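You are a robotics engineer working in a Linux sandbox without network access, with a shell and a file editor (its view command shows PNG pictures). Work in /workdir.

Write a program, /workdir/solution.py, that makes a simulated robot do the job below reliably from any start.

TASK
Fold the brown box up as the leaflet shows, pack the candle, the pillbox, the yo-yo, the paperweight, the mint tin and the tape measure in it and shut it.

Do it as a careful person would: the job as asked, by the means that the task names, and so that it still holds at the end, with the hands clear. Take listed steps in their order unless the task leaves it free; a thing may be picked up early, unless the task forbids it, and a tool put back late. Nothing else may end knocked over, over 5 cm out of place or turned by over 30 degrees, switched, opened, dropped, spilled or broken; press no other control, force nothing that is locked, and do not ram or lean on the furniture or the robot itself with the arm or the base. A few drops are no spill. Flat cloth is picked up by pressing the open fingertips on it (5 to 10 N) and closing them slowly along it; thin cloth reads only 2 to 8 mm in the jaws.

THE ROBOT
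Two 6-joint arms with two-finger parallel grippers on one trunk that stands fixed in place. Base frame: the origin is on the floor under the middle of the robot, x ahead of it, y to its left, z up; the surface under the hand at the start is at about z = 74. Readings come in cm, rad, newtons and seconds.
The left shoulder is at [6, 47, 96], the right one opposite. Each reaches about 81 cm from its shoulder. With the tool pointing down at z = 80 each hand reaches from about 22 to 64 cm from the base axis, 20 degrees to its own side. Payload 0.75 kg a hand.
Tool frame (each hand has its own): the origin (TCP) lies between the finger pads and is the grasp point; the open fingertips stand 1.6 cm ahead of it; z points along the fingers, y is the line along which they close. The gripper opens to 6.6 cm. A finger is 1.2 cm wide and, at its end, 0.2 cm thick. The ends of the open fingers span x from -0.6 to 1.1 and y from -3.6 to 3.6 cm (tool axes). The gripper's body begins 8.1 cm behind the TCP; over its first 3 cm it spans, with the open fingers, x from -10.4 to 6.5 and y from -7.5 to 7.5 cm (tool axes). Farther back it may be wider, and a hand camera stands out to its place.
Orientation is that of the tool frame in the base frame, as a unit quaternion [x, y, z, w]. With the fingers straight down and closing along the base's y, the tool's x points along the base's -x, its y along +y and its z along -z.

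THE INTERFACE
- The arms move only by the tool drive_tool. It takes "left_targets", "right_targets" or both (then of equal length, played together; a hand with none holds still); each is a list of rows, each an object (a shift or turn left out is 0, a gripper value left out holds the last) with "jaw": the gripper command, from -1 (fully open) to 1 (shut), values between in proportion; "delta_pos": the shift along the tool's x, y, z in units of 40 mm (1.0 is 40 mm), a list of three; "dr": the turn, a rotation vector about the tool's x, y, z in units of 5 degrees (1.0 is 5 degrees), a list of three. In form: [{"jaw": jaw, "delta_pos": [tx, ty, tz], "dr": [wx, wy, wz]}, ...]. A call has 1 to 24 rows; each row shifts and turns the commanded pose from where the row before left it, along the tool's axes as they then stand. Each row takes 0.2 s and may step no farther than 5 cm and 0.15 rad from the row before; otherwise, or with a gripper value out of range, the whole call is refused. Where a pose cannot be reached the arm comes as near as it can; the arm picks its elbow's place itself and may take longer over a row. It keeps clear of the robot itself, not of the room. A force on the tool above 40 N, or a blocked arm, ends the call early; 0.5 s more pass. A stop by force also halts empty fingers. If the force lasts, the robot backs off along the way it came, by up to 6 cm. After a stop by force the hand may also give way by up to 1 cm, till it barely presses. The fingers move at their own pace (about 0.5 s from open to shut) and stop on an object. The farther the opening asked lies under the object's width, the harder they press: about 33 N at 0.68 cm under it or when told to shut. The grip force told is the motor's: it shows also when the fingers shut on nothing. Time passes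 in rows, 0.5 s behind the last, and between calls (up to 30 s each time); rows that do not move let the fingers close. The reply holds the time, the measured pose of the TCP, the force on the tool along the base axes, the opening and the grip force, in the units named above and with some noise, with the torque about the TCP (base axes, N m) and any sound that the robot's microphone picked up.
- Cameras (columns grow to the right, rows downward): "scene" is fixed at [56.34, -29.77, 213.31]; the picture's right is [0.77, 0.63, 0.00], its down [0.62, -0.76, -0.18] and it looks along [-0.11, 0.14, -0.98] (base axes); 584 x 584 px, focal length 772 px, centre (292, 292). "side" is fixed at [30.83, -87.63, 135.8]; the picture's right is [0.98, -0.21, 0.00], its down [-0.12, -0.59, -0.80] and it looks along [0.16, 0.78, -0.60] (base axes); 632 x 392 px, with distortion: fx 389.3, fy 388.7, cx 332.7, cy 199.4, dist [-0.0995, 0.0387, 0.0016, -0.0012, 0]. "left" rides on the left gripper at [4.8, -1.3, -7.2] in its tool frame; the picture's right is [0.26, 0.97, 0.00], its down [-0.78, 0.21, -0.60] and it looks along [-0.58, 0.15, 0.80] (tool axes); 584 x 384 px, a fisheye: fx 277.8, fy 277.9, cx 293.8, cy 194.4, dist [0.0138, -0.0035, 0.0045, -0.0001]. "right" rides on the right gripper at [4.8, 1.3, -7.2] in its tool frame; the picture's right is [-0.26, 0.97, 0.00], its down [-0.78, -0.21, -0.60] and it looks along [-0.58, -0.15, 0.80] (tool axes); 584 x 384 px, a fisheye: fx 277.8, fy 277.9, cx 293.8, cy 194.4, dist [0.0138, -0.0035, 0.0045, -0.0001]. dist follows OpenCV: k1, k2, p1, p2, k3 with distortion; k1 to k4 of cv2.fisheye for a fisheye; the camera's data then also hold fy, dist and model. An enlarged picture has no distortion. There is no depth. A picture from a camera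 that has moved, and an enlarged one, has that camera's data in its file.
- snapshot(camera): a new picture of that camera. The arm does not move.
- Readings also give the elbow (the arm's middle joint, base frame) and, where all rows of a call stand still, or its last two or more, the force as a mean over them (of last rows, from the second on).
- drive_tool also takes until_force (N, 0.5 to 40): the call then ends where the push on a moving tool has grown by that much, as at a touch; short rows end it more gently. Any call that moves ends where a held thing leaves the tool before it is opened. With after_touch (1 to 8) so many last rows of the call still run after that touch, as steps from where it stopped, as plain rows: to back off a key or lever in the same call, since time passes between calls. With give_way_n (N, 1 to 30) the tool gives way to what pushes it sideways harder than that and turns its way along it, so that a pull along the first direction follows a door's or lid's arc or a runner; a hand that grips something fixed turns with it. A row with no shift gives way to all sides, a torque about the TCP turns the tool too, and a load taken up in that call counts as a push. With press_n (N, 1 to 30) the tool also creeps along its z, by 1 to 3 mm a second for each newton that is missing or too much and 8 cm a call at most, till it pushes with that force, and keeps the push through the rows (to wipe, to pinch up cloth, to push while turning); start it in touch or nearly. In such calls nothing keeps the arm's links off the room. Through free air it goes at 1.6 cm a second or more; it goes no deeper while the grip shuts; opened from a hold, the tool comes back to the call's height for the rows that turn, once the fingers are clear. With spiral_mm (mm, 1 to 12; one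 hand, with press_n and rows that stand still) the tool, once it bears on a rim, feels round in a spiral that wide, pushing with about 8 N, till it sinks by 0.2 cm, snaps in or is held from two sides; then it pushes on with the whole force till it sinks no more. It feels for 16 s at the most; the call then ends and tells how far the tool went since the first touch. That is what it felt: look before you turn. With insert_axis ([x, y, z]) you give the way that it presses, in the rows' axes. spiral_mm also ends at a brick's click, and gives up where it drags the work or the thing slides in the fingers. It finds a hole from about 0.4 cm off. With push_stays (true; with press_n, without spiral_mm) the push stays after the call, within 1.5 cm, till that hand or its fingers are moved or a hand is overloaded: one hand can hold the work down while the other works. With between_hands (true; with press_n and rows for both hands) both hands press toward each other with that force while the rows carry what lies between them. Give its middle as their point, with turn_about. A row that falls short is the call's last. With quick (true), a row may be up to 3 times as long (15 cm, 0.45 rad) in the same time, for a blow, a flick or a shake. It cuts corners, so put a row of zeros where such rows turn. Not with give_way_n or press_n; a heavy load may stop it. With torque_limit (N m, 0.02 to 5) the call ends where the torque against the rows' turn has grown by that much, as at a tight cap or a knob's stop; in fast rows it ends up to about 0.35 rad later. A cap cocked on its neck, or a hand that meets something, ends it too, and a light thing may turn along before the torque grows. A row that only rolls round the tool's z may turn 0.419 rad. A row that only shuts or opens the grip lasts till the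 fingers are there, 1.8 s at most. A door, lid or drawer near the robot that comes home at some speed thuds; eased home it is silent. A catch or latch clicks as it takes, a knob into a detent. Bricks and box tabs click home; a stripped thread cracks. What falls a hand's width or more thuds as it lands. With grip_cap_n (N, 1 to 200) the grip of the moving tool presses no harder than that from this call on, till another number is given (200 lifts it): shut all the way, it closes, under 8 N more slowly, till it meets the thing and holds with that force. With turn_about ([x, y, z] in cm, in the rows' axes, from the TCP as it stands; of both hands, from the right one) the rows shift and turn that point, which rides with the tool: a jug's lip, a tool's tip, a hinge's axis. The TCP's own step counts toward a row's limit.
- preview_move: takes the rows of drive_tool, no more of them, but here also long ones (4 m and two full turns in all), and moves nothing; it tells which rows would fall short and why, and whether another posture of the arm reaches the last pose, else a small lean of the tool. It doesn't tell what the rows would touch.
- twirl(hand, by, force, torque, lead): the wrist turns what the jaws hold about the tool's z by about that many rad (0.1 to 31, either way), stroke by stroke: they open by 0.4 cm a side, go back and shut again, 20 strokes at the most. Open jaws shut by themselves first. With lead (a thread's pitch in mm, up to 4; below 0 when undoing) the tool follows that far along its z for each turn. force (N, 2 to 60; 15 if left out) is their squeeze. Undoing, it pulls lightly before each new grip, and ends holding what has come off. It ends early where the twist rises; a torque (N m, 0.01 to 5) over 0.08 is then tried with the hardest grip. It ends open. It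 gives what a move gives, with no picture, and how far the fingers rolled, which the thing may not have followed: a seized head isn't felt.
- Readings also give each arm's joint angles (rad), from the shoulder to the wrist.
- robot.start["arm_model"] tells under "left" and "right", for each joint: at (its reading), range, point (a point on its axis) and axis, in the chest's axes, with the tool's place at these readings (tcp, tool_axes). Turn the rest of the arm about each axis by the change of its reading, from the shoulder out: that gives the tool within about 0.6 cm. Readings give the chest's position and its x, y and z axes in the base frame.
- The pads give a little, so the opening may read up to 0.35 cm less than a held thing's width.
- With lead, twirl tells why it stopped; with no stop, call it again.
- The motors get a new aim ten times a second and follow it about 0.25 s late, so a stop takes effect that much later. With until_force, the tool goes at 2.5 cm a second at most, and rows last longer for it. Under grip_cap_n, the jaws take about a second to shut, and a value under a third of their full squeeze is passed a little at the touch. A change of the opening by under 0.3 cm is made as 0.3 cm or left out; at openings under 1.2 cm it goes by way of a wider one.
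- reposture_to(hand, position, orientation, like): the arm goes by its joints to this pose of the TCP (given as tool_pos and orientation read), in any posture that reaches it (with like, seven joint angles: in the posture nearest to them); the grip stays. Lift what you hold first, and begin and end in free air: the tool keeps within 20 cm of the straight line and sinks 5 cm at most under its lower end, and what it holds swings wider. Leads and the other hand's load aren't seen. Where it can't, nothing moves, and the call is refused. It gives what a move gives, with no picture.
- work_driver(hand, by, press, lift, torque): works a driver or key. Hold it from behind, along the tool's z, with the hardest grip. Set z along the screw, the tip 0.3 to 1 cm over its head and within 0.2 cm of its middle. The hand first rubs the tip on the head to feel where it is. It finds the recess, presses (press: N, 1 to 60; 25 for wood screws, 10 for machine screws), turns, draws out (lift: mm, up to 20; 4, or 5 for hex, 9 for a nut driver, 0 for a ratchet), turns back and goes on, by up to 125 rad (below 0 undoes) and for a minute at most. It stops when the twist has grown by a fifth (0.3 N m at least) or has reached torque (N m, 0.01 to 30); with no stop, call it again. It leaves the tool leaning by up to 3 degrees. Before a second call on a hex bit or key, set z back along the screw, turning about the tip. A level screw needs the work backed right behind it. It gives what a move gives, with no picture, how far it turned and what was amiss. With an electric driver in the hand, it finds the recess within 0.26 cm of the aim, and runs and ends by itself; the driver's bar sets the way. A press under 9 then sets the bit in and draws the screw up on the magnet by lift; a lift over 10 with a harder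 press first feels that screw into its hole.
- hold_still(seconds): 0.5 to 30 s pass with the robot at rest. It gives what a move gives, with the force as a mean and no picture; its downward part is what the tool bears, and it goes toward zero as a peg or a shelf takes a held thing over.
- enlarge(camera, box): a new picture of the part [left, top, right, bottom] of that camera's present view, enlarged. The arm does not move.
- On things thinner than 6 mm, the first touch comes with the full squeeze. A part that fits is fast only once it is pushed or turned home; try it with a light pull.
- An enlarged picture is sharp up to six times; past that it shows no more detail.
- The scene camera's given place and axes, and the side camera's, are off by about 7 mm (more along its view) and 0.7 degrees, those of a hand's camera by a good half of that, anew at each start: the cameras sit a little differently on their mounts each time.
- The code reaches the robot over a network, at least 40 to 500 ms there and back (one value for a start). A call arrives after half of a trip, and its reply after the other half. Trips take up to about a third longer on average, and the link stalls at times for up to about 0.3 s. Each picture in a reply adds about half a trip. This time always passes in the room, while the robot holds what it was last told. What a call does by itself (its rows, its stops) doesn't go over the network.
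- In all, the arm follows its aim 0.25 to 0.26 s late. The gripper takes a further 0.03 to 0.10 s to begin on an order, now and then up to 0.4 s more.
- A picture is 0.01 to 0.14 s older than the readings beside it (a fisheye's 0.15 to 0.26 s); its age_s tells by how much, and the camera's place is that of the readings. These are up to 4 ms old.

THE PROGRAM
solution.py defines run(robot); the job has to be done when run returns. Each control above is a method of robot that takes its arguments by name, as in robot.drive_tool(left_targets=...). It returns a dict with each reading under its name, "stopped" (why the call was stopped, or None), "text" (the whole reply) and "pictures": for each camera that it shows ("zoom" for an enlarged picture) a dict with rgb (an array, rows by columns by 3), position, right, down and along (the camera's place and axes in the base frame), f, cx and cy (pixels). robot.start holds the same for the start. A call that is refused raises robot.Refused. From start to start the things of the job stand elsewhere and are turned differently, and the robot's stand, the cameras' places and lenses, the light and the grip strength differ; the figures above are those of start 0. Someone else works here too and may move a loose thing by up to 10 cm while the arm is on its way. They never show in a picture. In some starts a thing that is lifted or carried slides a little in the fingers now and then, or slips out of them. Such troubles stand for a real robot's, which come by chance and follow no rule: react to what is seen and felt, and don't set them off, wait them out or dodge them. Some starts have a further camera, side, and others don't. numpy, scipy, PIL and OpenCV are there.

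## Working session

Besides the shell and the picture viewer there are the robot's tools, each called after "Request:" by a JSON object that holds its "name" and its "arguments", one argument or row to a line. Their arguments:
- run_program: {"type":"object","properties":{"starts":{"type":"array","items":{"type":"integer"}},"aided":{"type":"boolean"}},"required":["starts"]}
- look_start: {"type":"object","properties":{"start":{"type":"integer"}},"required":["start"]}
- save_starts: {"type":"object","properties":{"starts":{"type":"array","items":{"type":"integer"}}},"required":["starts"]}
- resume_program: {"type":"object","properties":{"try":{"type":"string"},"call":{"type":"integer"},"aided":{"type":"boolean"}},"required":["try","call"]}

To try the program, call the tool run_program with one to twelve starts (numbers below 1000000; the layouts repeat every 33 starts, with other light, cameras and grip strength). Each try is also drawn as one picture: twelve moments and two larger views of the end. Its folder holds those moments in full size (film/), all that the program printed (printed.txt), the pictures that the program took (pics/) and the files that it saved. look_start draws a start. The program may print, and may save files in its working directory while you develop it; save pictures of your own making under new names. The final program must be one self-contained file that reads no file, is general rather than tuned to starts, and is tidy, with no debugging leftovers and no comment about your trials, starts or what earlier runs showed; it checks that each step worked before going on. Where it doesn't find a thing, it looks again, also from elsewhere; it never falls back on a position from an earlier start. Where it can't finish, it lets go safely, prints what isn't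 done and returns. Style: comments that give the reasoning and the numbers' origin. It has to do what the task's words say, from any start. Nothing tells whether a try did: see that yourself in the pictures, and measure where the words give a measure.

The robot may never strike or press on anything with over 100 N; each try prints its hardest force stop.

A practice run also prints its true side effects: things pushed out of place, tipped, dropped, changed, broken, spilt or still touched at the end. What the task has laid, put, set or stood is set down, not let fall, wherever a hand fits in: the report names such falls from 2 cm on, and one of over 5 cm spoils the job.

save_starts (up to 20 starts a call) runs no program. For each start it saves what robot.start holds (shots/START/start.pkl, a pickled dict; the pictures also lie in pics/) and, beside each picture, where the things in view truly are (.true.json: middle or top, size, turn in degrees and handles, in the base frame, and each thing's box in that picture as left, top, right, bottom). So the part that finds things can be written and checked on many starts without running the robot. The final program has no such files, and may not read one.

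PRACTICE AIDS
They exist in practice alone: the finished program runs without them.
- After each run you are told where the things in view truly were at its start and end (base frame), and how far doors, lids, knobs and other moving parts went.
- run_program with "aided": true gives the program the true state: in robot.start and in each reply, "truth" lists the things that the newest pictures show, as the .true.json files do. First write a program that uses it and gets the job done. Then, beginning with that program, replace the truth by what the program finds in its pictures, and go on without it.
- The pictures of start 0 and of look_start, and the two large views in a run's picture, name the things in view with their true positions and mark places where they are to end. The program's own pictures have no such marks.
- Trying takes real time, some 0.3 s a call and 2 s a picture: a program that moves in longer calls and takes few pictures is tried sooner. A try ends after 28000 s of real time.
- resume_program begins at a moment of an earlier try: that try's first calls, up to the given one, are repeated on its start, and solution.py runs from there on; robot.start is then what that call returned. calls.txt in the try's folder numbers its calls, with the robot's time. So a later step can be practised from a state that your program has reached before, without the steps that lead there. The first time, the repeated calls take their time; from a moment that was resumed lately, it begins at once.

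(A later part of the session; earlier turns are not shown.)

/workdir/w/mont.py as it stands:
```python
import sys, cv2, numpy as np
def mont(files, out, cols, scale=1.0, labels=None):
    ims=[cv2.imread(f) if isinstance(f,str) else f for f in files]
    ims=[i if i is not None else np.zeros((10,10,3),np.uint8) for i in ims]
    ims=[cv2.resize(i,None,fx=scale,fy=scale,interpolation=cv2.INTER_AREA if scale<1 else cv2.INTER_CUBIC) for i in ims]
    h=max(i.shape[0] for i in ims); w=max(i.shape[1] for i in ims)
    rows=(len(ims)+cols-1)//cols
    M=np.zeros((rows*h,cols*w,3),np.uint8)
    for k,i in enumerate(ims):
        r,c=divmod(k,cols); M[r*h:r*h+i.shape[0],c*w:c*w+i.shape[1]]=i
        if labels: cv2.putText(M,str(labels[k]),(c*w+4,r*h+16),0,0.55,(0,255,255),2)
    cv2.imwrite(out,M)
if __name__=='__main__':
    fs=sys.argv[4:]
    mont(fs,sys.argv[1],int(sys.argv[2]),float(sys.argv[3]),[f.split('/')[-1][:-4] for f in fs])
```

```bash
cd /workdir; ls; ls w runs
```

```text
pics
runs
shots
solution.py
start0
w
runs:
002_start0
003_start7
004_start0
005_start0
006_start0
007_start0
008_start0
009_start0
010_start0
011_start0
012_start0
013_start0
014_start0
015_start0
016_start0
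017_start0
018_start0
019_start0
020_start0
021_start0
022_start0
023_start0
024_start0
025_start0
026_start0
027_start0
028_start0

w:
blank.png
cal1.py
e1.py
e10.py
e2.py
e3.py
e4.py
e5.py
e6.py
e7.py
e8.py
e9.py
fing.py
fit1.pkl
fit1.py
fr1.py
kin.py
last.sh
lib0.py
lib1.py
m.png
m2.png
map.py
mk.sh
mont.py
outl.py
p1.py
p2.py
rect0.py
t1.py
t2.py
vis0.py
vis1.py
x.py
```

```bash
cd /workdir; cat w/mk.sh w/last.sh; cat w/kin.py; cat w/lib1.py
```

```text
#!/bin/bash
cd /workdir; cat w/kin.py w/lib1.py w/vis0.py w/vis1.py "$@" > solution.py
#!/bin/bash
cd /workdir; d=$(ls -d runs/* | tail -1); date; echo $d; tail -1 $d/calls.txt | cut -c1-80; ls $d/p*_*.png >/dev/null 2>&1 && python3 w/mont.py w/m.png ${1:-3} ${2:-.8} $d/p*_*.png; cat $d/out.txt | cut -c1-${3:-420}
import numpy as np
from scipy.spatial.transform import Rotation as Rot
def rx(a): c,s=np.cos(a),np.sin(a); return np.array([[1,0,0],[0,c,-s],[0,s,c]])
def ry(a): c,s=np.cos(a),np.sin(a); return np.array([[c,0,s],[0,1,0],[-s,0,c]])
def rz(a): c,s=np.cos(a),np.sin(a); return np.array([[c,-s,0],[s,c,0],[0,0,1]])
SG={'right':1,'left':-1}
LIM=np.array([[-3.05,3.05],[-1.815,1.2217],[.035,3.1],[-3.05,3.05],[-1.83,2.199],[-3.05,3.05]])
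def chain(h,q):
    s=SG[h]; p=np.array([6,-47.*s,96]); R=rz(s*q[0]); P=[p];A=[np.array([0,0,s])]
    P.append(p);A.append(R[:,1]); R=R@ry(q[1]); p=p+R@[6,0,30]
    P.append(p);A.append(R[:,1]); R=R@ry(q[2]); p=p+R@[0,0,30]
    P.append(p);A.append(s*R[:,2]); R=R@rz(s*q[3])
    P.append(p);A.append(R[:,1]); R=R@ry(q[4])
    P.append(p);A.append(s*R[:,2]); R=R@rz(s*q[5]); p=p+R@[0,0,19.97]
    return p,R,np.array(P),np.array(A)
def fk(h,q): return chain(h,q)[:2]
def jac(h,q):
    p,R,P,A=chain(h,q); return np.r_[np.cross(A,p-P).T,A.T]
def ik(h,p,R):
    s=SG[h]; w=p-R[:,2]*19.97-[6,-47.*s,96]; a=np.arctan2(w[1],w[0]); r=np.hypot(w[0],w[1]); d=np.hypot(r,w[2]); L=np.hypot(6,30)
    if d>L+30: return None
    el=np.arccos((d*d-L*L-900)/(2*L*30)); up=np.arctan2(r,w[2])-np.arctan2(30*np.sin(el),L+30*np.cos(el)); o=np.arctan2(6,30)
    q1=up-o; q2=el+o; M=(rz(a)@ry(q1+q2)).T@R
    q4=np.arccos(np.clip(M[2,2],-1,1)); q3=np.arctan2(M[1,2],M[0,2]); q5=np.arctan2(M[2,1],-M[2,0])
    return np.array([s*a,q1,q2,s*q3,q4,s*q5])
def six(q): return np.array(q)[[0,1,3,4,5,6]]
import pickle
from scipy.optimize import least_squares
np.set_printoptions(precision=2,suppress=True,linewidth=200)
DOWN=np.diag([-1.,1,-1]); V=lambda *a: np.array(a,float)
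def rotv(v): return Rot.from_rotvec(v).as_matrix()
def logm(R): return Rot.from_matrix(R).as_rotvec()
def unit(v): v=np.array(v,float); return v/np.linalg.norm(v)
def tool(z,y):
    z=unit(z); y=np.array(y,float); y=unit(y-z*(y@z)); return np.c_[np.cross(y,z),y,z]
def grav(h,q):
    p,R,P,A=chain(h,q); g=np.array([0,0,-9.81])
    masses=[(.8,P[1]+(P[2]-P[1])*.7,1),(.32,P[2]+(P[4]-P[2])*.35,2),(.41,P[2]+(P[4]-P[2])*.85,3),(.12,P[4]+R[:,2]*4.5,4),(.6,P[4]+R@[-1.2,0,9.5],5)]
    return np.array([sum(A[i]@np.cross((c-P[i])/100,m*g) for m,c,j in masses if j>=i) for i in range(6)])
def band(h,q):
    g=grav(h,q)
    mid=V(-.5,-3-2.6*(g[1]-6.6),-1,0,0,0)/1000; half=V(2,12.5,6,4,3,5)/1000
    return mid,half
SOFT=V(6,2.5,2.5,10,14,40)/1000
def reach_ok(h,p,R,m=.05):
    q=ik(h,p,R); return q is not None and (q>LIM[:,0]+m).all() and (q<LIM[:,1]-m).all() and q[2]>.4
class Rob:
    def __init__(s,robot,state=None):
        s.robot=robot; s.r=robot.start; s.log=[]; s.truth={}; s.pics=[]; s.views=[]; s.said=set(); s.push={h:np.zeros(3) for h in SG}
        s.cmd={h:s.meas(h) for h in SG}; s.jaw={h:None for h in SG}
        s.off={h:np.zeros(6) for h in SG}; s.mount={h:np.zeros(6) for h in SG}; s.box=np.zeros(4); s.way={h:np.zeros(6) for h in SG}; s.bias={h:np.zeros(6) for h in SG}
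        s.goal={h:s.pose(h) for h in SG}; s.ncall=0
        if state: s.__dict__.update(state)
        s.see(robot.start)
    def mark(s,name):
        st={k:getattr(s,k) for k in ('cmd','jaw','off','mount','box','way','bias','goal','views','truth','ncall')}
        pickle.dump(st,open(f'state_{name}.pkl','wb')); print('MARK',name,s.ncall)
    def see(s,r):
        for x in r.get('truth',[]): s.truth[x['name']]=x
    def meas(s,h): return np.array(s.r[h+'_tool_pos']),Rot.from_quat(s.r[h+'_orientation']).as_matrix()
    def q(s,h): return six(s.r[h+'_joint angles'])
    def pose(s,h):
        q=s.q(h); p,R=fk(h,q+s.off[h]); return p+s.meas(h)[0]-fk(h,q)[0],R
    def Rb(s): return rz(s.box[3])
    def W(s,p,R=None):
        P=s.box[:3]+s.Rb()@np.array(p,float); return P if R is None else (P,s.Rb()@R)
    def B(s,p): return s.Rb().T@(p-s.box[:3])
    def truebox(s):
        t=s.truth['brown box']; return V(*t['centre'][:2],74,np.radians((t['yaw']+360)%360-180))
    def aims(s,h,poses):
        out=[]; qd=ik(h,*s.goal[h])
        for P,Q,*jaw in poses:
            q=ik(h,P,Q)
            if q is None: raise ValueError(f'{h} cannot reach {P}')
            if qd is not None: s.way[h]=np.clip(s.way[h]+(q-qd)/.002,-1,1)
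            qd=q; s.goal[h]=(P,Q); mid,half=band(h,q)
            give=SOFT*(jac(h,q)[:3].T@s.push[h])/100
            s.way[h][1]=np.clip(s.way[h][1]+4*give[1]/half[1],-1,1) if abs(give[1])<half[1]/2 else np.sign(give[1])
            if jaw: s.jaw[h]=jaw[0]
            out.append((*fk(h,q-s.off[h]+mid+half*s.way[h]+s.bias[h]+give),s.jaw[h]))
        return out
    def play(s,paths,**kw):
        aims={h:s.aims(h,v) for h,v in paths.items()}; rows={h:[] for h in paths}; k=3 if kw.get('quick') else 1
        for j in range(len(next(iter(aims.values())))):
            n=max(int(max(np.linalg.norm(a[j][0]-s.cmd[h][0])/4.5,np.linalg.norm(logm(s.cmd[h][1].T@a[j][1]))/.148)/k)+1 for h,a in aims.items())
            for h,a in aims.items():
                P,Q,jaw=a[j]; p,R=s.cmd[h]; w=logm(R.T@Q)/n
                for m in range(n):
                    row={'delta_pos':list((R@rotv(w*m)).T@(P-p)/4/n),'dr':list(w/np.radians(5))}
                    if jaw is not None: row['jaw']=float(jaw)
                    rows[h].append(row)
                s.cmd[h]=(P,Q)
        for i in range(0,len(next(iter(rows.values()))),24):
            s.r=s.robot.drive_tool(**{h+'_targets':v[i:i+24] for h,v in rows.items()},**kw); s.see(s.r); s.ncall+=1
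            s.log.append(dict(cmd=dict(s.cmd),goal=dict(s.goal),r={k:v for k,v in s.r.items() if k not in('truth','pictures')}))
            for l in s.r['text'].split('\n'):
                if l.strip() and not l.startswith(('left_','right_','time_s','chest','left joints','right joints')) and l not in s.said: print('  !',l[:230]); s.said.add(l if 'click' not in l and 'thud' not in l else '')
            if 'out of reach' in s.r['text']: raise ValueError('short')
            if s.r['stopped']:
                print('STOP',s.r['stopped'])
                for h in paths: s.cmd[h]=s.meas(h); s.goal[h]=s.pose(h); s.push[h]=np.zeros(3)
                return False
        return True
    def move(s,goals,step=2.5,turn=.09,still=0,**kw):
        n=1
        for h,(P,Q) in goals.items():
            p,R=s.goal[h]; n=max(n,int(np.ceil(np.linalg.norm(P-p)/step)),int(np.ceil(np.linalg.norm(logm(R.T@Q))/turn)))
        paths={}
        for h,(P,Q) in goals.items():
            p,R=s.goal[h]; w=logm(R.T@Q)
            paths[h]=[(p+(np.array(P)-p)*k/n,R@rotv(w*k/n)) for k in list(range(1,n+1))+[n]*still]
        return s.play(paths,**kw)
    def jmove(s,goals,**kw):
        paths={}; n=1; qs={h:(ik(h,*s.goal[h]),ik(h,*g)) for h,g in goals.items()}
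        for a,b in qs.values(): n=max(n,int(np.ceil(abs(b-a)[:3].sum()/.045)),int(np.ceil(abs(b-a).sum()/.11)))
        return s.play({h:[fk(h,a+(b-a)*k/n) for k in range(1,n+1)] for h,(a,b) in qs.items()},**kw)
    def press(s,h,N,n=2):
        F0=s.push[h]; ok=True
        s.push[h]=V(0,0,-N); return s.play({h:[s.goal[h]]*n})
    def bear(s,h,F):
        s.push[h]=V(0,0,-max(F-18,4)); s.play({h:[s.goal[h]]*2}); o=[s.r[h+'_ft_force'][2]]
        for _ in range(3):
            e=F-s.r[h+'_ft_force'][2]
            if e<2.5: break
            s.push[h]=s.push[h]-V(0,0,min(e,15)*.9); s.play({h:[s.goal[h]]*2}); o.append(s.r[h+'_ft_force'][2])
        return f'bear{np.round(o)}:{-s.push[h][2]:.0f}'
    def err(s,h): return s.pose(h)[0]-s.goal[h][0]
    def settle(s,hands,tol=.08,n=5):
        for _ in range(n):
            todo=[h for h in hands if np.linalg.norm(s.err(h))>tol]
            if not todo: break
            for h in todo:
                e=ik(h,*s.goal[h])-ik(h,*s.pose(h)); big=abs(e)>V(1,1,1,3,3,6)/1000
                rev=big&(np.sign(e)!=np.sign(s.way[h]))
                s.way[h][rev]=np.sign(e[rev])*.6
                s.bias[h]+=np.where(big&~rev,e,0)
            s.play({h:[s.goal[h]] for h in todo})
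    def grip(s,h,width,**kw):
        s.jaw[h]=float(np.clip(1-2*width/6.6,-1,1)); s.play({h:[s.goal[h]]*3},**kw)
    def pic(s,cam,box=None,tag=''):
        r=s.robot.snapshot(camera=cam) if box is None else s.robot.enlarge(camera=cam,box=[int(b) for b in box])
        s.see(r); p=r['pictures'][cam if box is None else 'zoom']; s.ncall+=1
        s.pics.append(dict(cam=cam,tag=tag,p=p,box=s.box.copy(),off=dict(s.off),mount=dict(s.mount),r={k:v for k,v in s.r.items() if k not in('truth','pictures')},truth=dict(s.truth)))
        if tag: cv2.imwrite(f'p{len(s.pics):02d}_{tag}.png',p['rgb'][...,::-1])
        return p
    def zoom(s,cam,P,cm=12,tag='z'):
        c=Cam(s.cams[cam]); uv=c.project(P); r=max(cm/2*c.f/np.linalg.norm(P-c.pos),20); h,w=c.img.shape[:2]
        return s.pic(cam,[max(0,uv[0]-r*w/h),max(0,uv[1]-r),min(w,uv[0]+r*w/h),min(h,uv[1]+r)],tag)
    def save(s): pickle.dump(dict(log=s.log,pics=s.pics),open('log.pkl','wb'))
    def angles(s): return {n[10:].replace('right ','-').replace('left ','+'):x['now'] for n,x in s.truth.items() if 'now' in x and abs(x['now'])>.5}
    def tell(s,tag,h):
        t=s.truth['brown box']
        print(tag,'goal',s.B(s.goal[h][0]),'err',s.Rb().T@s.err(h),'F',s.r[h+'_ft_force'],'w',s.r[h+'_width'],s.r[h+'_finger_force'],s.angles(),t['centre'],t['yaw'],t.get('tilt'))
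    # calibration
    def campose(s,h,q,cp,cR,off,mount):
        p0,R0=fk(h,q); p,R=fk(h,q+off); return p+R@(R0.T@(cp-p0)+mount[:3]),R@rotv(mount[3:])@R0.T@cR
    def look_flat(s,h):
        cam=Cam(s.pic(h)); q=s.q(h); pos,R=s.campose(h,q,cam.pos,cam.R,s.off[h],s.mount[h])
        pos,R,n,med,C=fit_flat(cam,s.B(pos),s.Rb().T@R)
        if n>60 and med<.4: s.views.append((h,q,cam.pos,cam.R,pos,R,np.linalg.cholesky(np.linalg.inv(C+np.diag([.06**2]*3+[.004**2]*3))).T))
        return n,med
    def calibrate(s):
        b0=s.box.copy()
        def unpack(x): return {'right':x[:6],'left':x[6:12]},{'right':x[12:18],'left':x[18:24]},x[24:]
        def res(x):
            off,mount,box=unpack(x); Rb=rz(box[3]); o=[]
            for h,q,cp,cR,pos,R,Wt in s.views:
                p,Q=s.campose(h,q,cp,cR,off[h],mount[h]); o.append(Wt@np.r_[Rb.T@(p-box[:3])-pos,logm(Rb.T@Q@R.T)])
            return np.r_[np.ravel(o),x[:12]/np.tile([.015,.015,.015,.04,.04,.04],2),x[12:24]/np.tile([.7,.7,.7,.01,.01,.01],2),(box-b0)/[2,2,.02,.05]]
        r=least_squares(res,np.r_[s.off['right'],s.off['left'],s.mount['right'],s.mount['left'],s.box]); s.off,s.mount,s.box=unpack(r.x)
        return np.sqrt(np.mean(r.fun[:-28]**2))
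```

```bash
cd /workdir; cat w/x.py; cat w/p1.py; cat w/p2.py; cat w/e9.py
```

```text
UP=V(0,0,1); rad=np.radians; TIP=1.77
def load(robot,path):
    b=Rob(robot,pickle.load(open('/workdir/runs/'+path,'rb'))); b.cams=pickle.load(open('/workdir/shots/0/start.pkl','rb'))['pictures']; return b
def relocate(b,h,tag=''):
    cam=Cam(b.pic(h,tag=tag)); pos0,R0=b.campose(h,b.q(h),cam.pos,cam.R,b.off[h],b.mount[h])
    t=b.truebox(); Rt=rz(t[3])
    pos,R,n,med,C=fit_flat(cam,Rt.T@(pos0-t[:3]),Rt.T@R0)
    p,Q=b.pose(h); tip=p+Q[:,2]*1.6; tv=pos+R@R0.T@(tip-pos0); M=R0@R.T; yaw=np.arctan2(M[1,0]-M[0,1],M[0,0]+M[1,1])
    b.box=np.r_[tip-rz(yaw)@tv,yaw]; b.tb=b.B(t[:3]); print('reloc',n,round(med,2),b.box[:3]-t[:3],np.degrees(yaw).round(1))
def retrue(b):
    b.box=b.truebox()+V(-.22,-.07,0,0); b.tb=b.B(b.truebox()[:3])
def jw(w): return float(np.clip(1-2*w/6.6,-1,1))
def ppose(b,I,o,phi,w,sg,jaw=None):
    phi=rad(phi); u=o*np.cos(phi)+UP*np.sin(phi); z=o*np.sin(phi)-UP*np.cos(phi)
    return b.W(I+u*w/2-z*TIP,tool(z,sg*u))+(() if jaw is None else (jw(jaw),))
def inner_tip(b,h,sg):
    p,R=b.pose(h); return b.B(p+R@V(0,-sg*b.r[h+'_width']/2,TIP))
def sweep(b,h,I,o,sg,a0,a1,w0,w1,jaw=None,turn=5,**kw):
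    n=int(max(abs(a1-a0)/turn,abs(w1-w0)/.5,1)+.99)
    return b.play({h:[ppose(b,I,o,a0+(a1-a0)*k/n,w0+(w1-w0)*k/n,sg,w0+(w1-w0)*k/n if jaw is None else jaw) for k in range(1,n+1)]},**kw)
def brief(b,h,sg,tag):
    t=b.truth['brown box']; print(tag,'tip',inner_tip(b,h,sg),'Fz',b.r[h+'_ft_force'][2],'w',b.r[h+'_width'],b.r[h+'_finger_force'],b.angles(),b.B(V(*t['centre']))[:2])
def gpose(b,C,o,th,r,sg,shift=0,jaw=None):
    t=rad(th); e=o*np.cos(t)+UP*np.sin(t); u=o*np.sin(t)-UP*np.cos(t)
    return b.W(C+e*(r+TIP)-u*shift,tool(-e,sg*u))+(() if jaw is None else (jw(jaw),))
def groll(b,h,C,o,r,sg,a0,a1,turn=5,**kw):
    n=int(abs(a1-a0)/turn+.99) or 1
    return b.play({h:[gpose(b,C,o,a0+(a1-a0)*k/n,r,sg) for k in range(1,n+1)]},**kw)
def drag(b,h,at,new,N=12):
    b.jaw[h]=-1; pose=lambda z:b.W(V(*at,z+TIP),DOWN)
    b.jmove({h:pose(3)}); b.move({h:pose(.3)},step=1); b.press(h,N); b.box=new.copy(); b.move({h:pose(.3)},step=1,turn=.04); b.tell('dragged',h); b.press(h,0); b.move({h:pose(3)})
def tips(b,h,sg):
    p,R=b.pose(h); w=b.r[h+'_width']; return [b.B(p+R@V(0,k*sg*w/2,TIP)) for k in(-1,1)]
def tt(b,h,sg,o,C,tag):
    i,e=tips(b,h,sg); t=b.B(b.truebox()[:3])-b.tb
    return f"{tag} in({(i-C)@o:.2f},{i[2]:.2f}) out({(e-C)@o:.2f},{e[2]:.2f}) box{t@o:.1f} F{b.r[h+'_ft_force'][2]:.0f} f{b.r[h+'_finger_force']}"
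def opose(b,E,o,phi,w,sg,jaw=None):
    return ppose(b,E-(o*np.cos(rad(phi))+UP*np.sin(rad(phi)))*w,o,phi,w,sg,jaw)
def ang(b,name): return b.truth.get('brown box '+name,{}).get('now')
import builtins
_log=open('out.txt','w')
def print(*a): builtins.print(*a,file=_log,flush=True)
deg=np.degrees
FL={'side+':('left side',V(10.15,0,.15),V(1,0,0),4.55),'side-':('right side',V(-10.15,0,.15),V(-1,0,0),4.55),
    'wing+':('left lid wing',V(9.66,-22.5,.15),V(1,0,0),3.79),'wing-':('right lid wing',V(-9.66,-22.5,.15),V(-1,0,0),3.79),
    'tuck':('lid flap',V(0,-29.5,.15),V(0,-1,0),3.74),'inner':('inner wall',V(0,13.5,.15),V(0,1,0),4.62),'front':('front wall',V(0,8.65,.15),V(0,1,0),4.6)}
LEAN=rad(6)
def follow(L,i,h,th):
    t=rad(th); x=L*np.cos(t)+.15*np.sin(t)+i; z=L*np.sin(t)-.15*np.cos(t)-.15
    d=np.sqrt(max(x*x+z*z-(h*np.cos(LEAN))**2,.01)); return deg(np.arctan2(z,x)-np.arctan2(h*np.cos(LEAN),d)),d-h*np.sin(LEAN)
def path_ok(h,poses,q4=.25):
    for P,R,*_ in poses:
        q=ik(h,P,R)
        if q is None or q[4]<q4 or (q<LIM[:,0]+.05).any() or (q>LIM[:,1]-.05).any() or q[2]<.35: return False
    return True
def fresh(b): b.pic('scene'); retrue(b)
def total(b,k):
    if k=='inner': return ang(b,'inner wall')+ang(b,'wall top')
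    return ang(b,FL[k][0])
def up(b,h,z=9):
    p,R=b.goal[h]; b.move({h:(V(p[0],p[1],max(p[2],74+z)),R)})
def first(b,h,k,sg,inset=1.,cap=10,N=26,top=45,turn=8,quick=False):
    name,C,o,L=FL[k]; w=min(L+inset+1.1,6.6); b.jaw[h]=jw(w); E=C+o*(L+.45)-UP*.15
    b.jmove({h:opose(b,E+UP*6,o,-6,w,sg)},grip_cap_n=200); fresh(b)
    b.move({h:opose(b,E+UP*.6,o,-6,w,sg)}); b.settle([h])
    b.move({h:opose(b,E-UP*.1,o,-6,w,sg)},step=.4)
    a0=-deg(.3/w)-.5; b.push[h]=-UP*5; b.move({h:opose(b,E,o,a0,w,sg)}); bb=b.bear(h,N)
    b.grip(h,0,grip_cap_n=cap); t0=tt(b,h,sg,o,C,bb); w1=b.r[h+'_width']
    I=E-o*(w1+w)/2+UP*.3; i=(C-I)@o
    while not path_ok(h,[ppose(b,I,o,top,w1,sg)]): top-=3
    n=int(np.ceil((top-a0)/turn)); A=np.linspace(a0,top,n+1)[1:]
    ok=b.play({h:[ppose(b,I+UP*.2*np.sin(rad(max(a,0))),o,a,w1,sg,0) for a in A]},**({'quick':True} if quick else {}))
    t1=tt(b,h,sg,o,C,f'roll{top}'); m=total(b,k)
    b.press(h,0); b.play({h:[ppose(b,I+UP*.3,o,top+(10-top)*j/4,w1+(6.6-w1)*j/4,sg,w1+(6.6-w1)*j/4) for j in range(1,5)]}); up(b,h); fresh(b)
    print(k,'first',t0,'|',t1,'ok',ok,'max',m,'rest',total(b,k))
def contact(L,i,th,phi):
    t=rad(th); a=rad(phi); u=V(np.cos(a),np.sin(a)); n=V(-u[1],u[0]); e=V(np.cos(t),np.sin(t)); A=V(.15*e[1]+i,-.15*e[0]-.15); E=A+L*e
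    w=E@u-max(E@n,0)*np.tan(LEAN)
    if A@n<0 and e@n>1e-3: w=max(w if E@n>0 else 0,(A-e*(A@n)/(e@n))@u)
    return w,E@n
def lean(b,pose,t,I):
    P,R,*j=pose; c=b.W(I); Q=rotv(R[:,1]*rad(t)); return (c+Q@(P-c),Q@R,*j)
def pinch(b,h,k,sg,cap=10,N=26,top=48,imax=3.9,th0=None,end=170,hold=False):
    name,C,o,L=FL[k]; fresh(b); th0=total(b,k) if th0 is None else th0; reach=L*np.cos(rad(th0))+.15*np.sin(rad(th0))
    i=min(imax,6.6-.5-reach); I=C-o*i+UP*.15; b.jaw[h]=-1
    for tl in (0,10,-10,18,-18):
        pp=lambda a,w,j=None,z=0:lean(b,ppose(b,I+UP*(z+.15*np.sin(rad(a))+.6*abs(np.sin(rad(tl)))),o,a,w,sg,j),tl*sg,I)
        if path_ok(h,[pp(a,w) for w in (1,5) for a in np.linspace(0,top,8)]): break
    hh=min(contact(L,i,th0,0)[1],2.2)/np.cos(LEAN); plan=[]; a=0
    for th in np.linspace(th0,end,int((end-th0)/5)+2):
        a=min(top,max(a,follow(L,i,hh,min(th,125))[0])); w=contact(L,i,th,a)[0]
        if w<.5 or a==top and th-a<42 and th<95: break
        plan.append((th,a,w))
    a0,w0=plan[0][1:]
    b.jmove({h:pp(a0,6.6,z=6)},grip_cap_n=200)
    b.move({h:pp(a0,6.6,z=.5)}); b.settle([h],.12,2)
    b.push[h]=-UP*5; b.move({h:pp(a0,6.6)}); bb=b.bear(h,N)
    b.play({h:[pp(a0,w,w-.8*j/3) for j,w in enumerate(np.linspace(6.6,w0,4)) if j]},grip_cap_n=cap); out=[tt(b,h,sg,o,C,f'{bb} grip{total(b,k):.0f}')]
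    for j in range(1,len(plan),6):
        ok=b.play({h:[pp(a,w,max(w-(.8 if th<100 else .3),0)) for th,a,w in plan[j:j+6]]},grip_cap_n=cap if plan[j][0]<100 else 20); th,al,w=plan[j:j+6][-1]
        out.append(f'{th:.0f}/{total(b,k):.0f} a{al:.0f} w{w:.1f}/{b.r[h+"_width"]} f{b.r[h+"_finger_force"]}')
        if not ok or b.r[h+'_width']>w+.4: break
    out.append(tt(b,h,sg,o,C,'end')); m=total(b,k); w=b.r[h+'_width']
    if not hold:
        b.press(h,0); b.play({h:[pp(al+(15-al)*j/8,w+(6.6-w)*j/8,w+(6.6-w)*j/8,.2) for j in range(1,9)]}); up(b,h); fresh(b)
    print(k,f'i{i:.1f} tl{tl}',' | '.join(out),'max',m,'rest',total(b,k))
def home(b,h,new=V(41,-17,74,0),at=(0,0),force=False):
    fresh(b)
    if not force and np.linalg.norm(b.box[:2]-new[:2])<1.5: return
    new=new.copy(); new[3]=b.box[3]; b.jaw[h]=-1; pose=lambda z:b.W(V(*at,z+TIP),DOWN)
    b.jmove({h:pose(8)}); b.move({h:pose(.3)},step=1.5); b.bear(h,22); b.box=new; b.move({h:pose(.3)},step=1,turn=.04); b.press(h,0); up(b,h); fresh(b); print('home',b.box)
def marked(b,name): b.mark(name)

def run(robot):
    try: main(robot)
    except Exception:
        import traceback; print(traceback.format_exc()[-700:])
EAR={(1,1):'left front ear',(-1,1):'right front ear',(1,-1):'left back ear',(-1,-1):'right back ear'}
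def allowed(b,h,poses):
    p,R=b.cmd[h]; rows=[]
    for P,Q,*_ in poses:
        q=ik(h,P,Q); P,Q=fk(h,q-b.off[h]); rows.append({'delta_pos':list(R.T@(P-p)/4),'dr':list(logm(R.T@Q)/rad(5))}); p,R=P,Q
    r=b.robot.preview_move(**{h+'_targets':rows}); b.ncall+=1; return r['text']
def ear(b,h,sx,sy,N=21,P=(-2.5,2.2)):
    name=EAR[sx,sy]; fresh(b); ts=ang(b,'left side' if sx>0 else 'right side')
    C=V(10.15*sx,8.3*sy,.3); A=V(0,sy,0); Bv=V(-sx,0,0); I=C+A*P[0]+Bv*P[1]
    key=np.array([(-38,6,6.6,24),(-20,5,6.3,24),(0,4,5.3,18),(18,4,3.9,8),(33,4,2.5,0),(40,4,1.0,0)])
    plan=np.array([np.interp(np.linspace(0,5,21),np.arange(6),k) for k in key.T]).T
    def pp(j,sg,d=UP*0,w=None):
        az,ro,w0,tl=plan[j]; w=w or w0; J=I+d+UP*.5*np.sin(rad(tl)); return lean(b,ppose(b,J,A*np.cos(rad(az))+Bv*np.sin(rad(az)),ro,w,sg,w),tl*sg*sx*sy,J)
    best=None
    for sg in (1,-1):
        ps=[pp(j,sg) for j in range(21)]
        if path_ok(h,ps):
            q5=np.array([ik(h,*p[:2])[5] for p in ps]); c=abs(q5).max()+5*(abs(np.diff(q5)).max()>1)
            if best is None or c<best[0]: best=c,sg
    sg=best[1]; out=A*.3-Bv*1.1
    b.jaw[h]=-1; b.jmove({h:pp(0,sg,out+UP*7)[:2]},grip_cap_n=200); b.move({h:pp(0,sg,out+UP*.6)[:2]}); b.move({h:pp(0,sg,UP*.5)[:2]},step=.6); b.settle([h],.15,2)
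    b.push[h]=-UP*5; b.move({h:pp(0,sg)[:2]}); L=[b.bear(h,N)]
    for j in range(1,21,5):
        ok=b.play({h:[pp(k,sg) for k in range(j,j+5)]},grip_cap_n=8); t=b.truebox()
        L.append(f"{ang(b,name):.0f} w{plan[j+4,2]:.1f}/{b.r[h+'_width']} f{b.r[h+'_finger_force']} F{b.r[h+'_ft_force'][2]:.0f} box{b.B(t[:3])[:2].round(1)}{deg(t[3]-b.box[3]):.0f}")
        if not ok or b.r[h+'_width']>plan[j+4,2]+.5: break
    b.play({h:[pp(j+4-m,sg,w=min(6.6,plan[j+4,2]+m*1.)) for m in range(1,5)]}); b.press(h,0); up(b,h); fresh(b)
    print(name,'sg',sg,' | '.join(L),'rest',ang(b,name),'side',ts,ang(b,'left side' if sx>0 else 'right side'))
def carry(b,h,new,sx=1):
    fresh(b); ts=ang(b,'left side' if sx>0 else 'right side'); C=V(10.15*sx,0,.15); o=V(sx,0,0); sg=-sx
    G=C+(o*np.cos(rad(ts))+UP*np.sin(rad(ts)))*2.5; R=tool(-UP,sg*o); pose=lambda z:b.W(G+UP*(TIP+z),R)
    b.jaw[h]=jw(3.5); b.jmove({h:pose(5)},grip_cap_n=200); b.move({h:pose(0)}); b.grip(h,0); b.box=new.copy(); b.move({h:pose(0)},step=1,turn=.04); b.settle([h],.15,2); b.grip(h,3.5); up(b,h); fresh(b); print('carry',b.box)
def profile(a):
    t=np.radians(np.cumsum(a)); return np.cumsum(np.r_[[[0,0]],np.c_[np.cos(t),np.sin(t)]*V(4.51,.67,4.29)[:,None]],0),t
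def wall_up(b,h,sg=1,N=22,cap=10,top=48,x=0):
    fresh(b); a0=chain3(b); C=V(x,8.65,.15); o=V(0,1,0)
    def geo(al,phi,i):
        p,t=profile([al,a0[1],a0[2]]); n=np.c_[np.sin(t),-np.cos(t)]*.15; pts=np.r_[p[1:]+n,p[1:3]+n[1:]]+[i,-.15]
        u=V(np.cos(rad(phi)),np.sin(rad(phi))); hh=pts@V(-u[1],u[0]); w=pts@u-hh*np.tan(LEAN); k=np.argmax(np.where(hh>0,w,-9)); return w[k],hh[k]
    i=min(3,6.6-.45-geo(a0[0],0,0)[0]); I=C-o*i+UP*.15; b.jaw[h]=-1
    h0=min(profile(a0)[0][1,1]+.2,2.2); plan=[]; a=0
    for th in np.linspace(a0[0],92,int((92-a0[0])/5)+2):
        a=min(top,max(a,follow(4.9,i,h0,th)[0]+3)) if plan else 0; w=geo(th,a,i)[0]
        if a==top and th-a<38: break
        plan.append((th,a,w))
    pp=lambda a,w,j=None,z=0:ppose(b,I+UP*(z+.15*np.sin(rad(a))),o,a,w,sg,j)
    b.jmove({h:pp(0,6.6,z=9)},grip_cap_n=200); b.move({h:pp(0,6.6,z=.5)}); b.settle([h],.12,2)
    b.push[h]=-UP*5; b.move({h:pp(0,6.6)}); out=[b.bear(h,N)]
    b.play({h:[pp(0,w,w-.8*j/3) for j,w in enumerate(np.linspace(6.6,plan[0][2],4)) if j]},grip_cap_n=cap)
    for j in range(1,len(plan),5):
        ok=b.play({h:[pp(a,w,w-.8) for th,a,w in plan[j:j+5]]}); th,al,w=plan[j:j+5][-1]
        out.append(f'{th:.0f}/{chain3(b).round()} a{al:.0f} w{w:.1f}/{b.r[h+"_width"]} f{b.r[h+"_finger_force"]}')
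        if not ok: break
    b.zoom('side',b.W(V(0,8,3)),20,'w'); w=b.r[h+'_width']
    b.play({h:[pp(al+(10-al)*j/8,w+(6.6-w)*min(j/3,1),w+(6.6-w)*min(j/3,1)) for j in range(1,9)]}); b.press(h,0); up(b,h,12); fresh(b)
    print(f'wall i{i:.1f}',' | '.join(out),'rest',chain3(b),b.angles())
def chain3(b): return np.array([ang(b,n) for n in('front wall','wall top','inner wall')])

def ldir(b,P,tilt):
    d=unit(V(*(P-V(6,47,0))[:2],0)); z=d*np.sin(rad(tilt))-UP*np.cos(rad(tilt)); return tool(z,np.cross(UP,d))
def lpose(b,p,tilt=25):
    P=b.W(p)
    while True:
        R=ldir(b,P,tilt); T=P-R[:,2]*TIP; q=ik('left',T,R)
        if q is not None and q[2]>.55 or tilt>60: return T,R
        tilt+=1
def front(b,x=-5):
    fresh(b); h='right'; C=V(x,8.65,.15); a=chain3(b); p,t=profile(a)
    R=tool(-UP,V(1,0,0)); pin=lambda z:b.W(V(x+3,-4.5,z+TIP),R)
    print('pin R',pin(0)[1][:,0]); b.jaw[h]=jw(3)
    if pin(0)[1][1,0]<0: R=tool(-UP,V(-1,0,0))
    b.jmove({h:pin(8)},grip_cap_n=200); b.move({h:pin(.3)},step=1.5); b.bear(h,24)
    h='left'; b.jaw[h]=1; L=lambda y,z,t=25:lpose(b,C+V(0,y,z),t); y0=p[3,0]+1.2
    b.jmove({h:L(y0,9)}); b.move({h:L(y0,.9)}); b.settle([h]); print(b.err(h))
    path=[(y0-1.5,.9),(y0-3,1.0),(5.2,1.3)]+[(5.3*np.cos(rad(t)),5.3*np.sin(rad(t))) for t in range(25,116,15)]+[(-2.7,4.2),(-2.8,3.5)]
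    for k,(y,z) in enumerate(path):
        b.move({h:L(y,z,min(25+3*k,40))},step=.7); P,Q=b.pose(h); t=b.truebox()
        print(f'{y:.1f},{z:.1f}',(b.B(P+Q[:,2]*TIP)-C)[1:].round(1),chain3(b).round(),'box',b.B(t[:3])[:2].round(1),round(deg(t[3]-b.box[3])),'tilt',round(deg(np.arccos(-Q[2,2]))))
        if k in(3,7,11): b.pic('scene',[200,170,380,350],'f')
    print(b.angles()); b.mark('held')
def squeeze(b,x=5):
    h='right'; b.press(h,0); up(b,h,11); fresh(b); print('free',chain3(b),b.box); C=V(x,8.65,.15); o=V(0,1,0); sg=1
    pp=lambda y,z,w:ppose(b,C+V(0,y,z),o,0,w,sg,w)
    b.jaw[h]=jw(5); b.jmove({h:pp(-3.4,6.5,5)[:2]}); b.settle([h]); b.pic(h,tag='s')
    for k,(y,z,w) in enumerate(((-3.4,3.6,5),(-3.4,2.7,4.5),(-3,2.1,3.6),(-2.4,1.6,2.8),(-1.6,1.3,1.9),(-.9,1.2,1.0))):
        b.jaw[h]=jw(w); b.move({h:pp(y,z,w)[:2]},step=.5); print(y,z,b.r[h+'_width'],b.r[h+'_finger_force'],chain3(b))
        if k==2: P,Q=b.goal['left']; b.move({'left':(P-Q[:,2]*8,Q)})
    b.grip(h,0); print('grip',b.r[h+'_width'],b.r[h+'_finger_force'],chain3(b)); b.pic(h,tag='s'); b.grip(h,4); print('open',b.angles()); up(b,h,11); fresh(b); print(b.angles()); b.zoom('side',b.W(V(0,4,2)),24,'s')
def main(robot):
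    b=load(robot,'024_start0/state_b.pkl'); h='right'; fresh(b); up(b,h,10)
    carry(b,h,V(41,-17,74,0))
    for sx,sy in EAR:
        ear(b,h,sx,sy)
        if np.linalg.norm(b.box[:2]-[41,-17])>2 or abs(b.box[3])>.1: carry(b,h,V(41,-17,74,0))
    b.mark('ears')
    for n in range(5):
        if total(b,'inner')<3: first(b,h,'inner',1)
        elif total(b,'inner')<45: pinch(b,h,'inner',1,N=21,end=108); print(chain3(b))
    b.mark('L')
    front(b); squeeze(b); b.mark('rolled')
```

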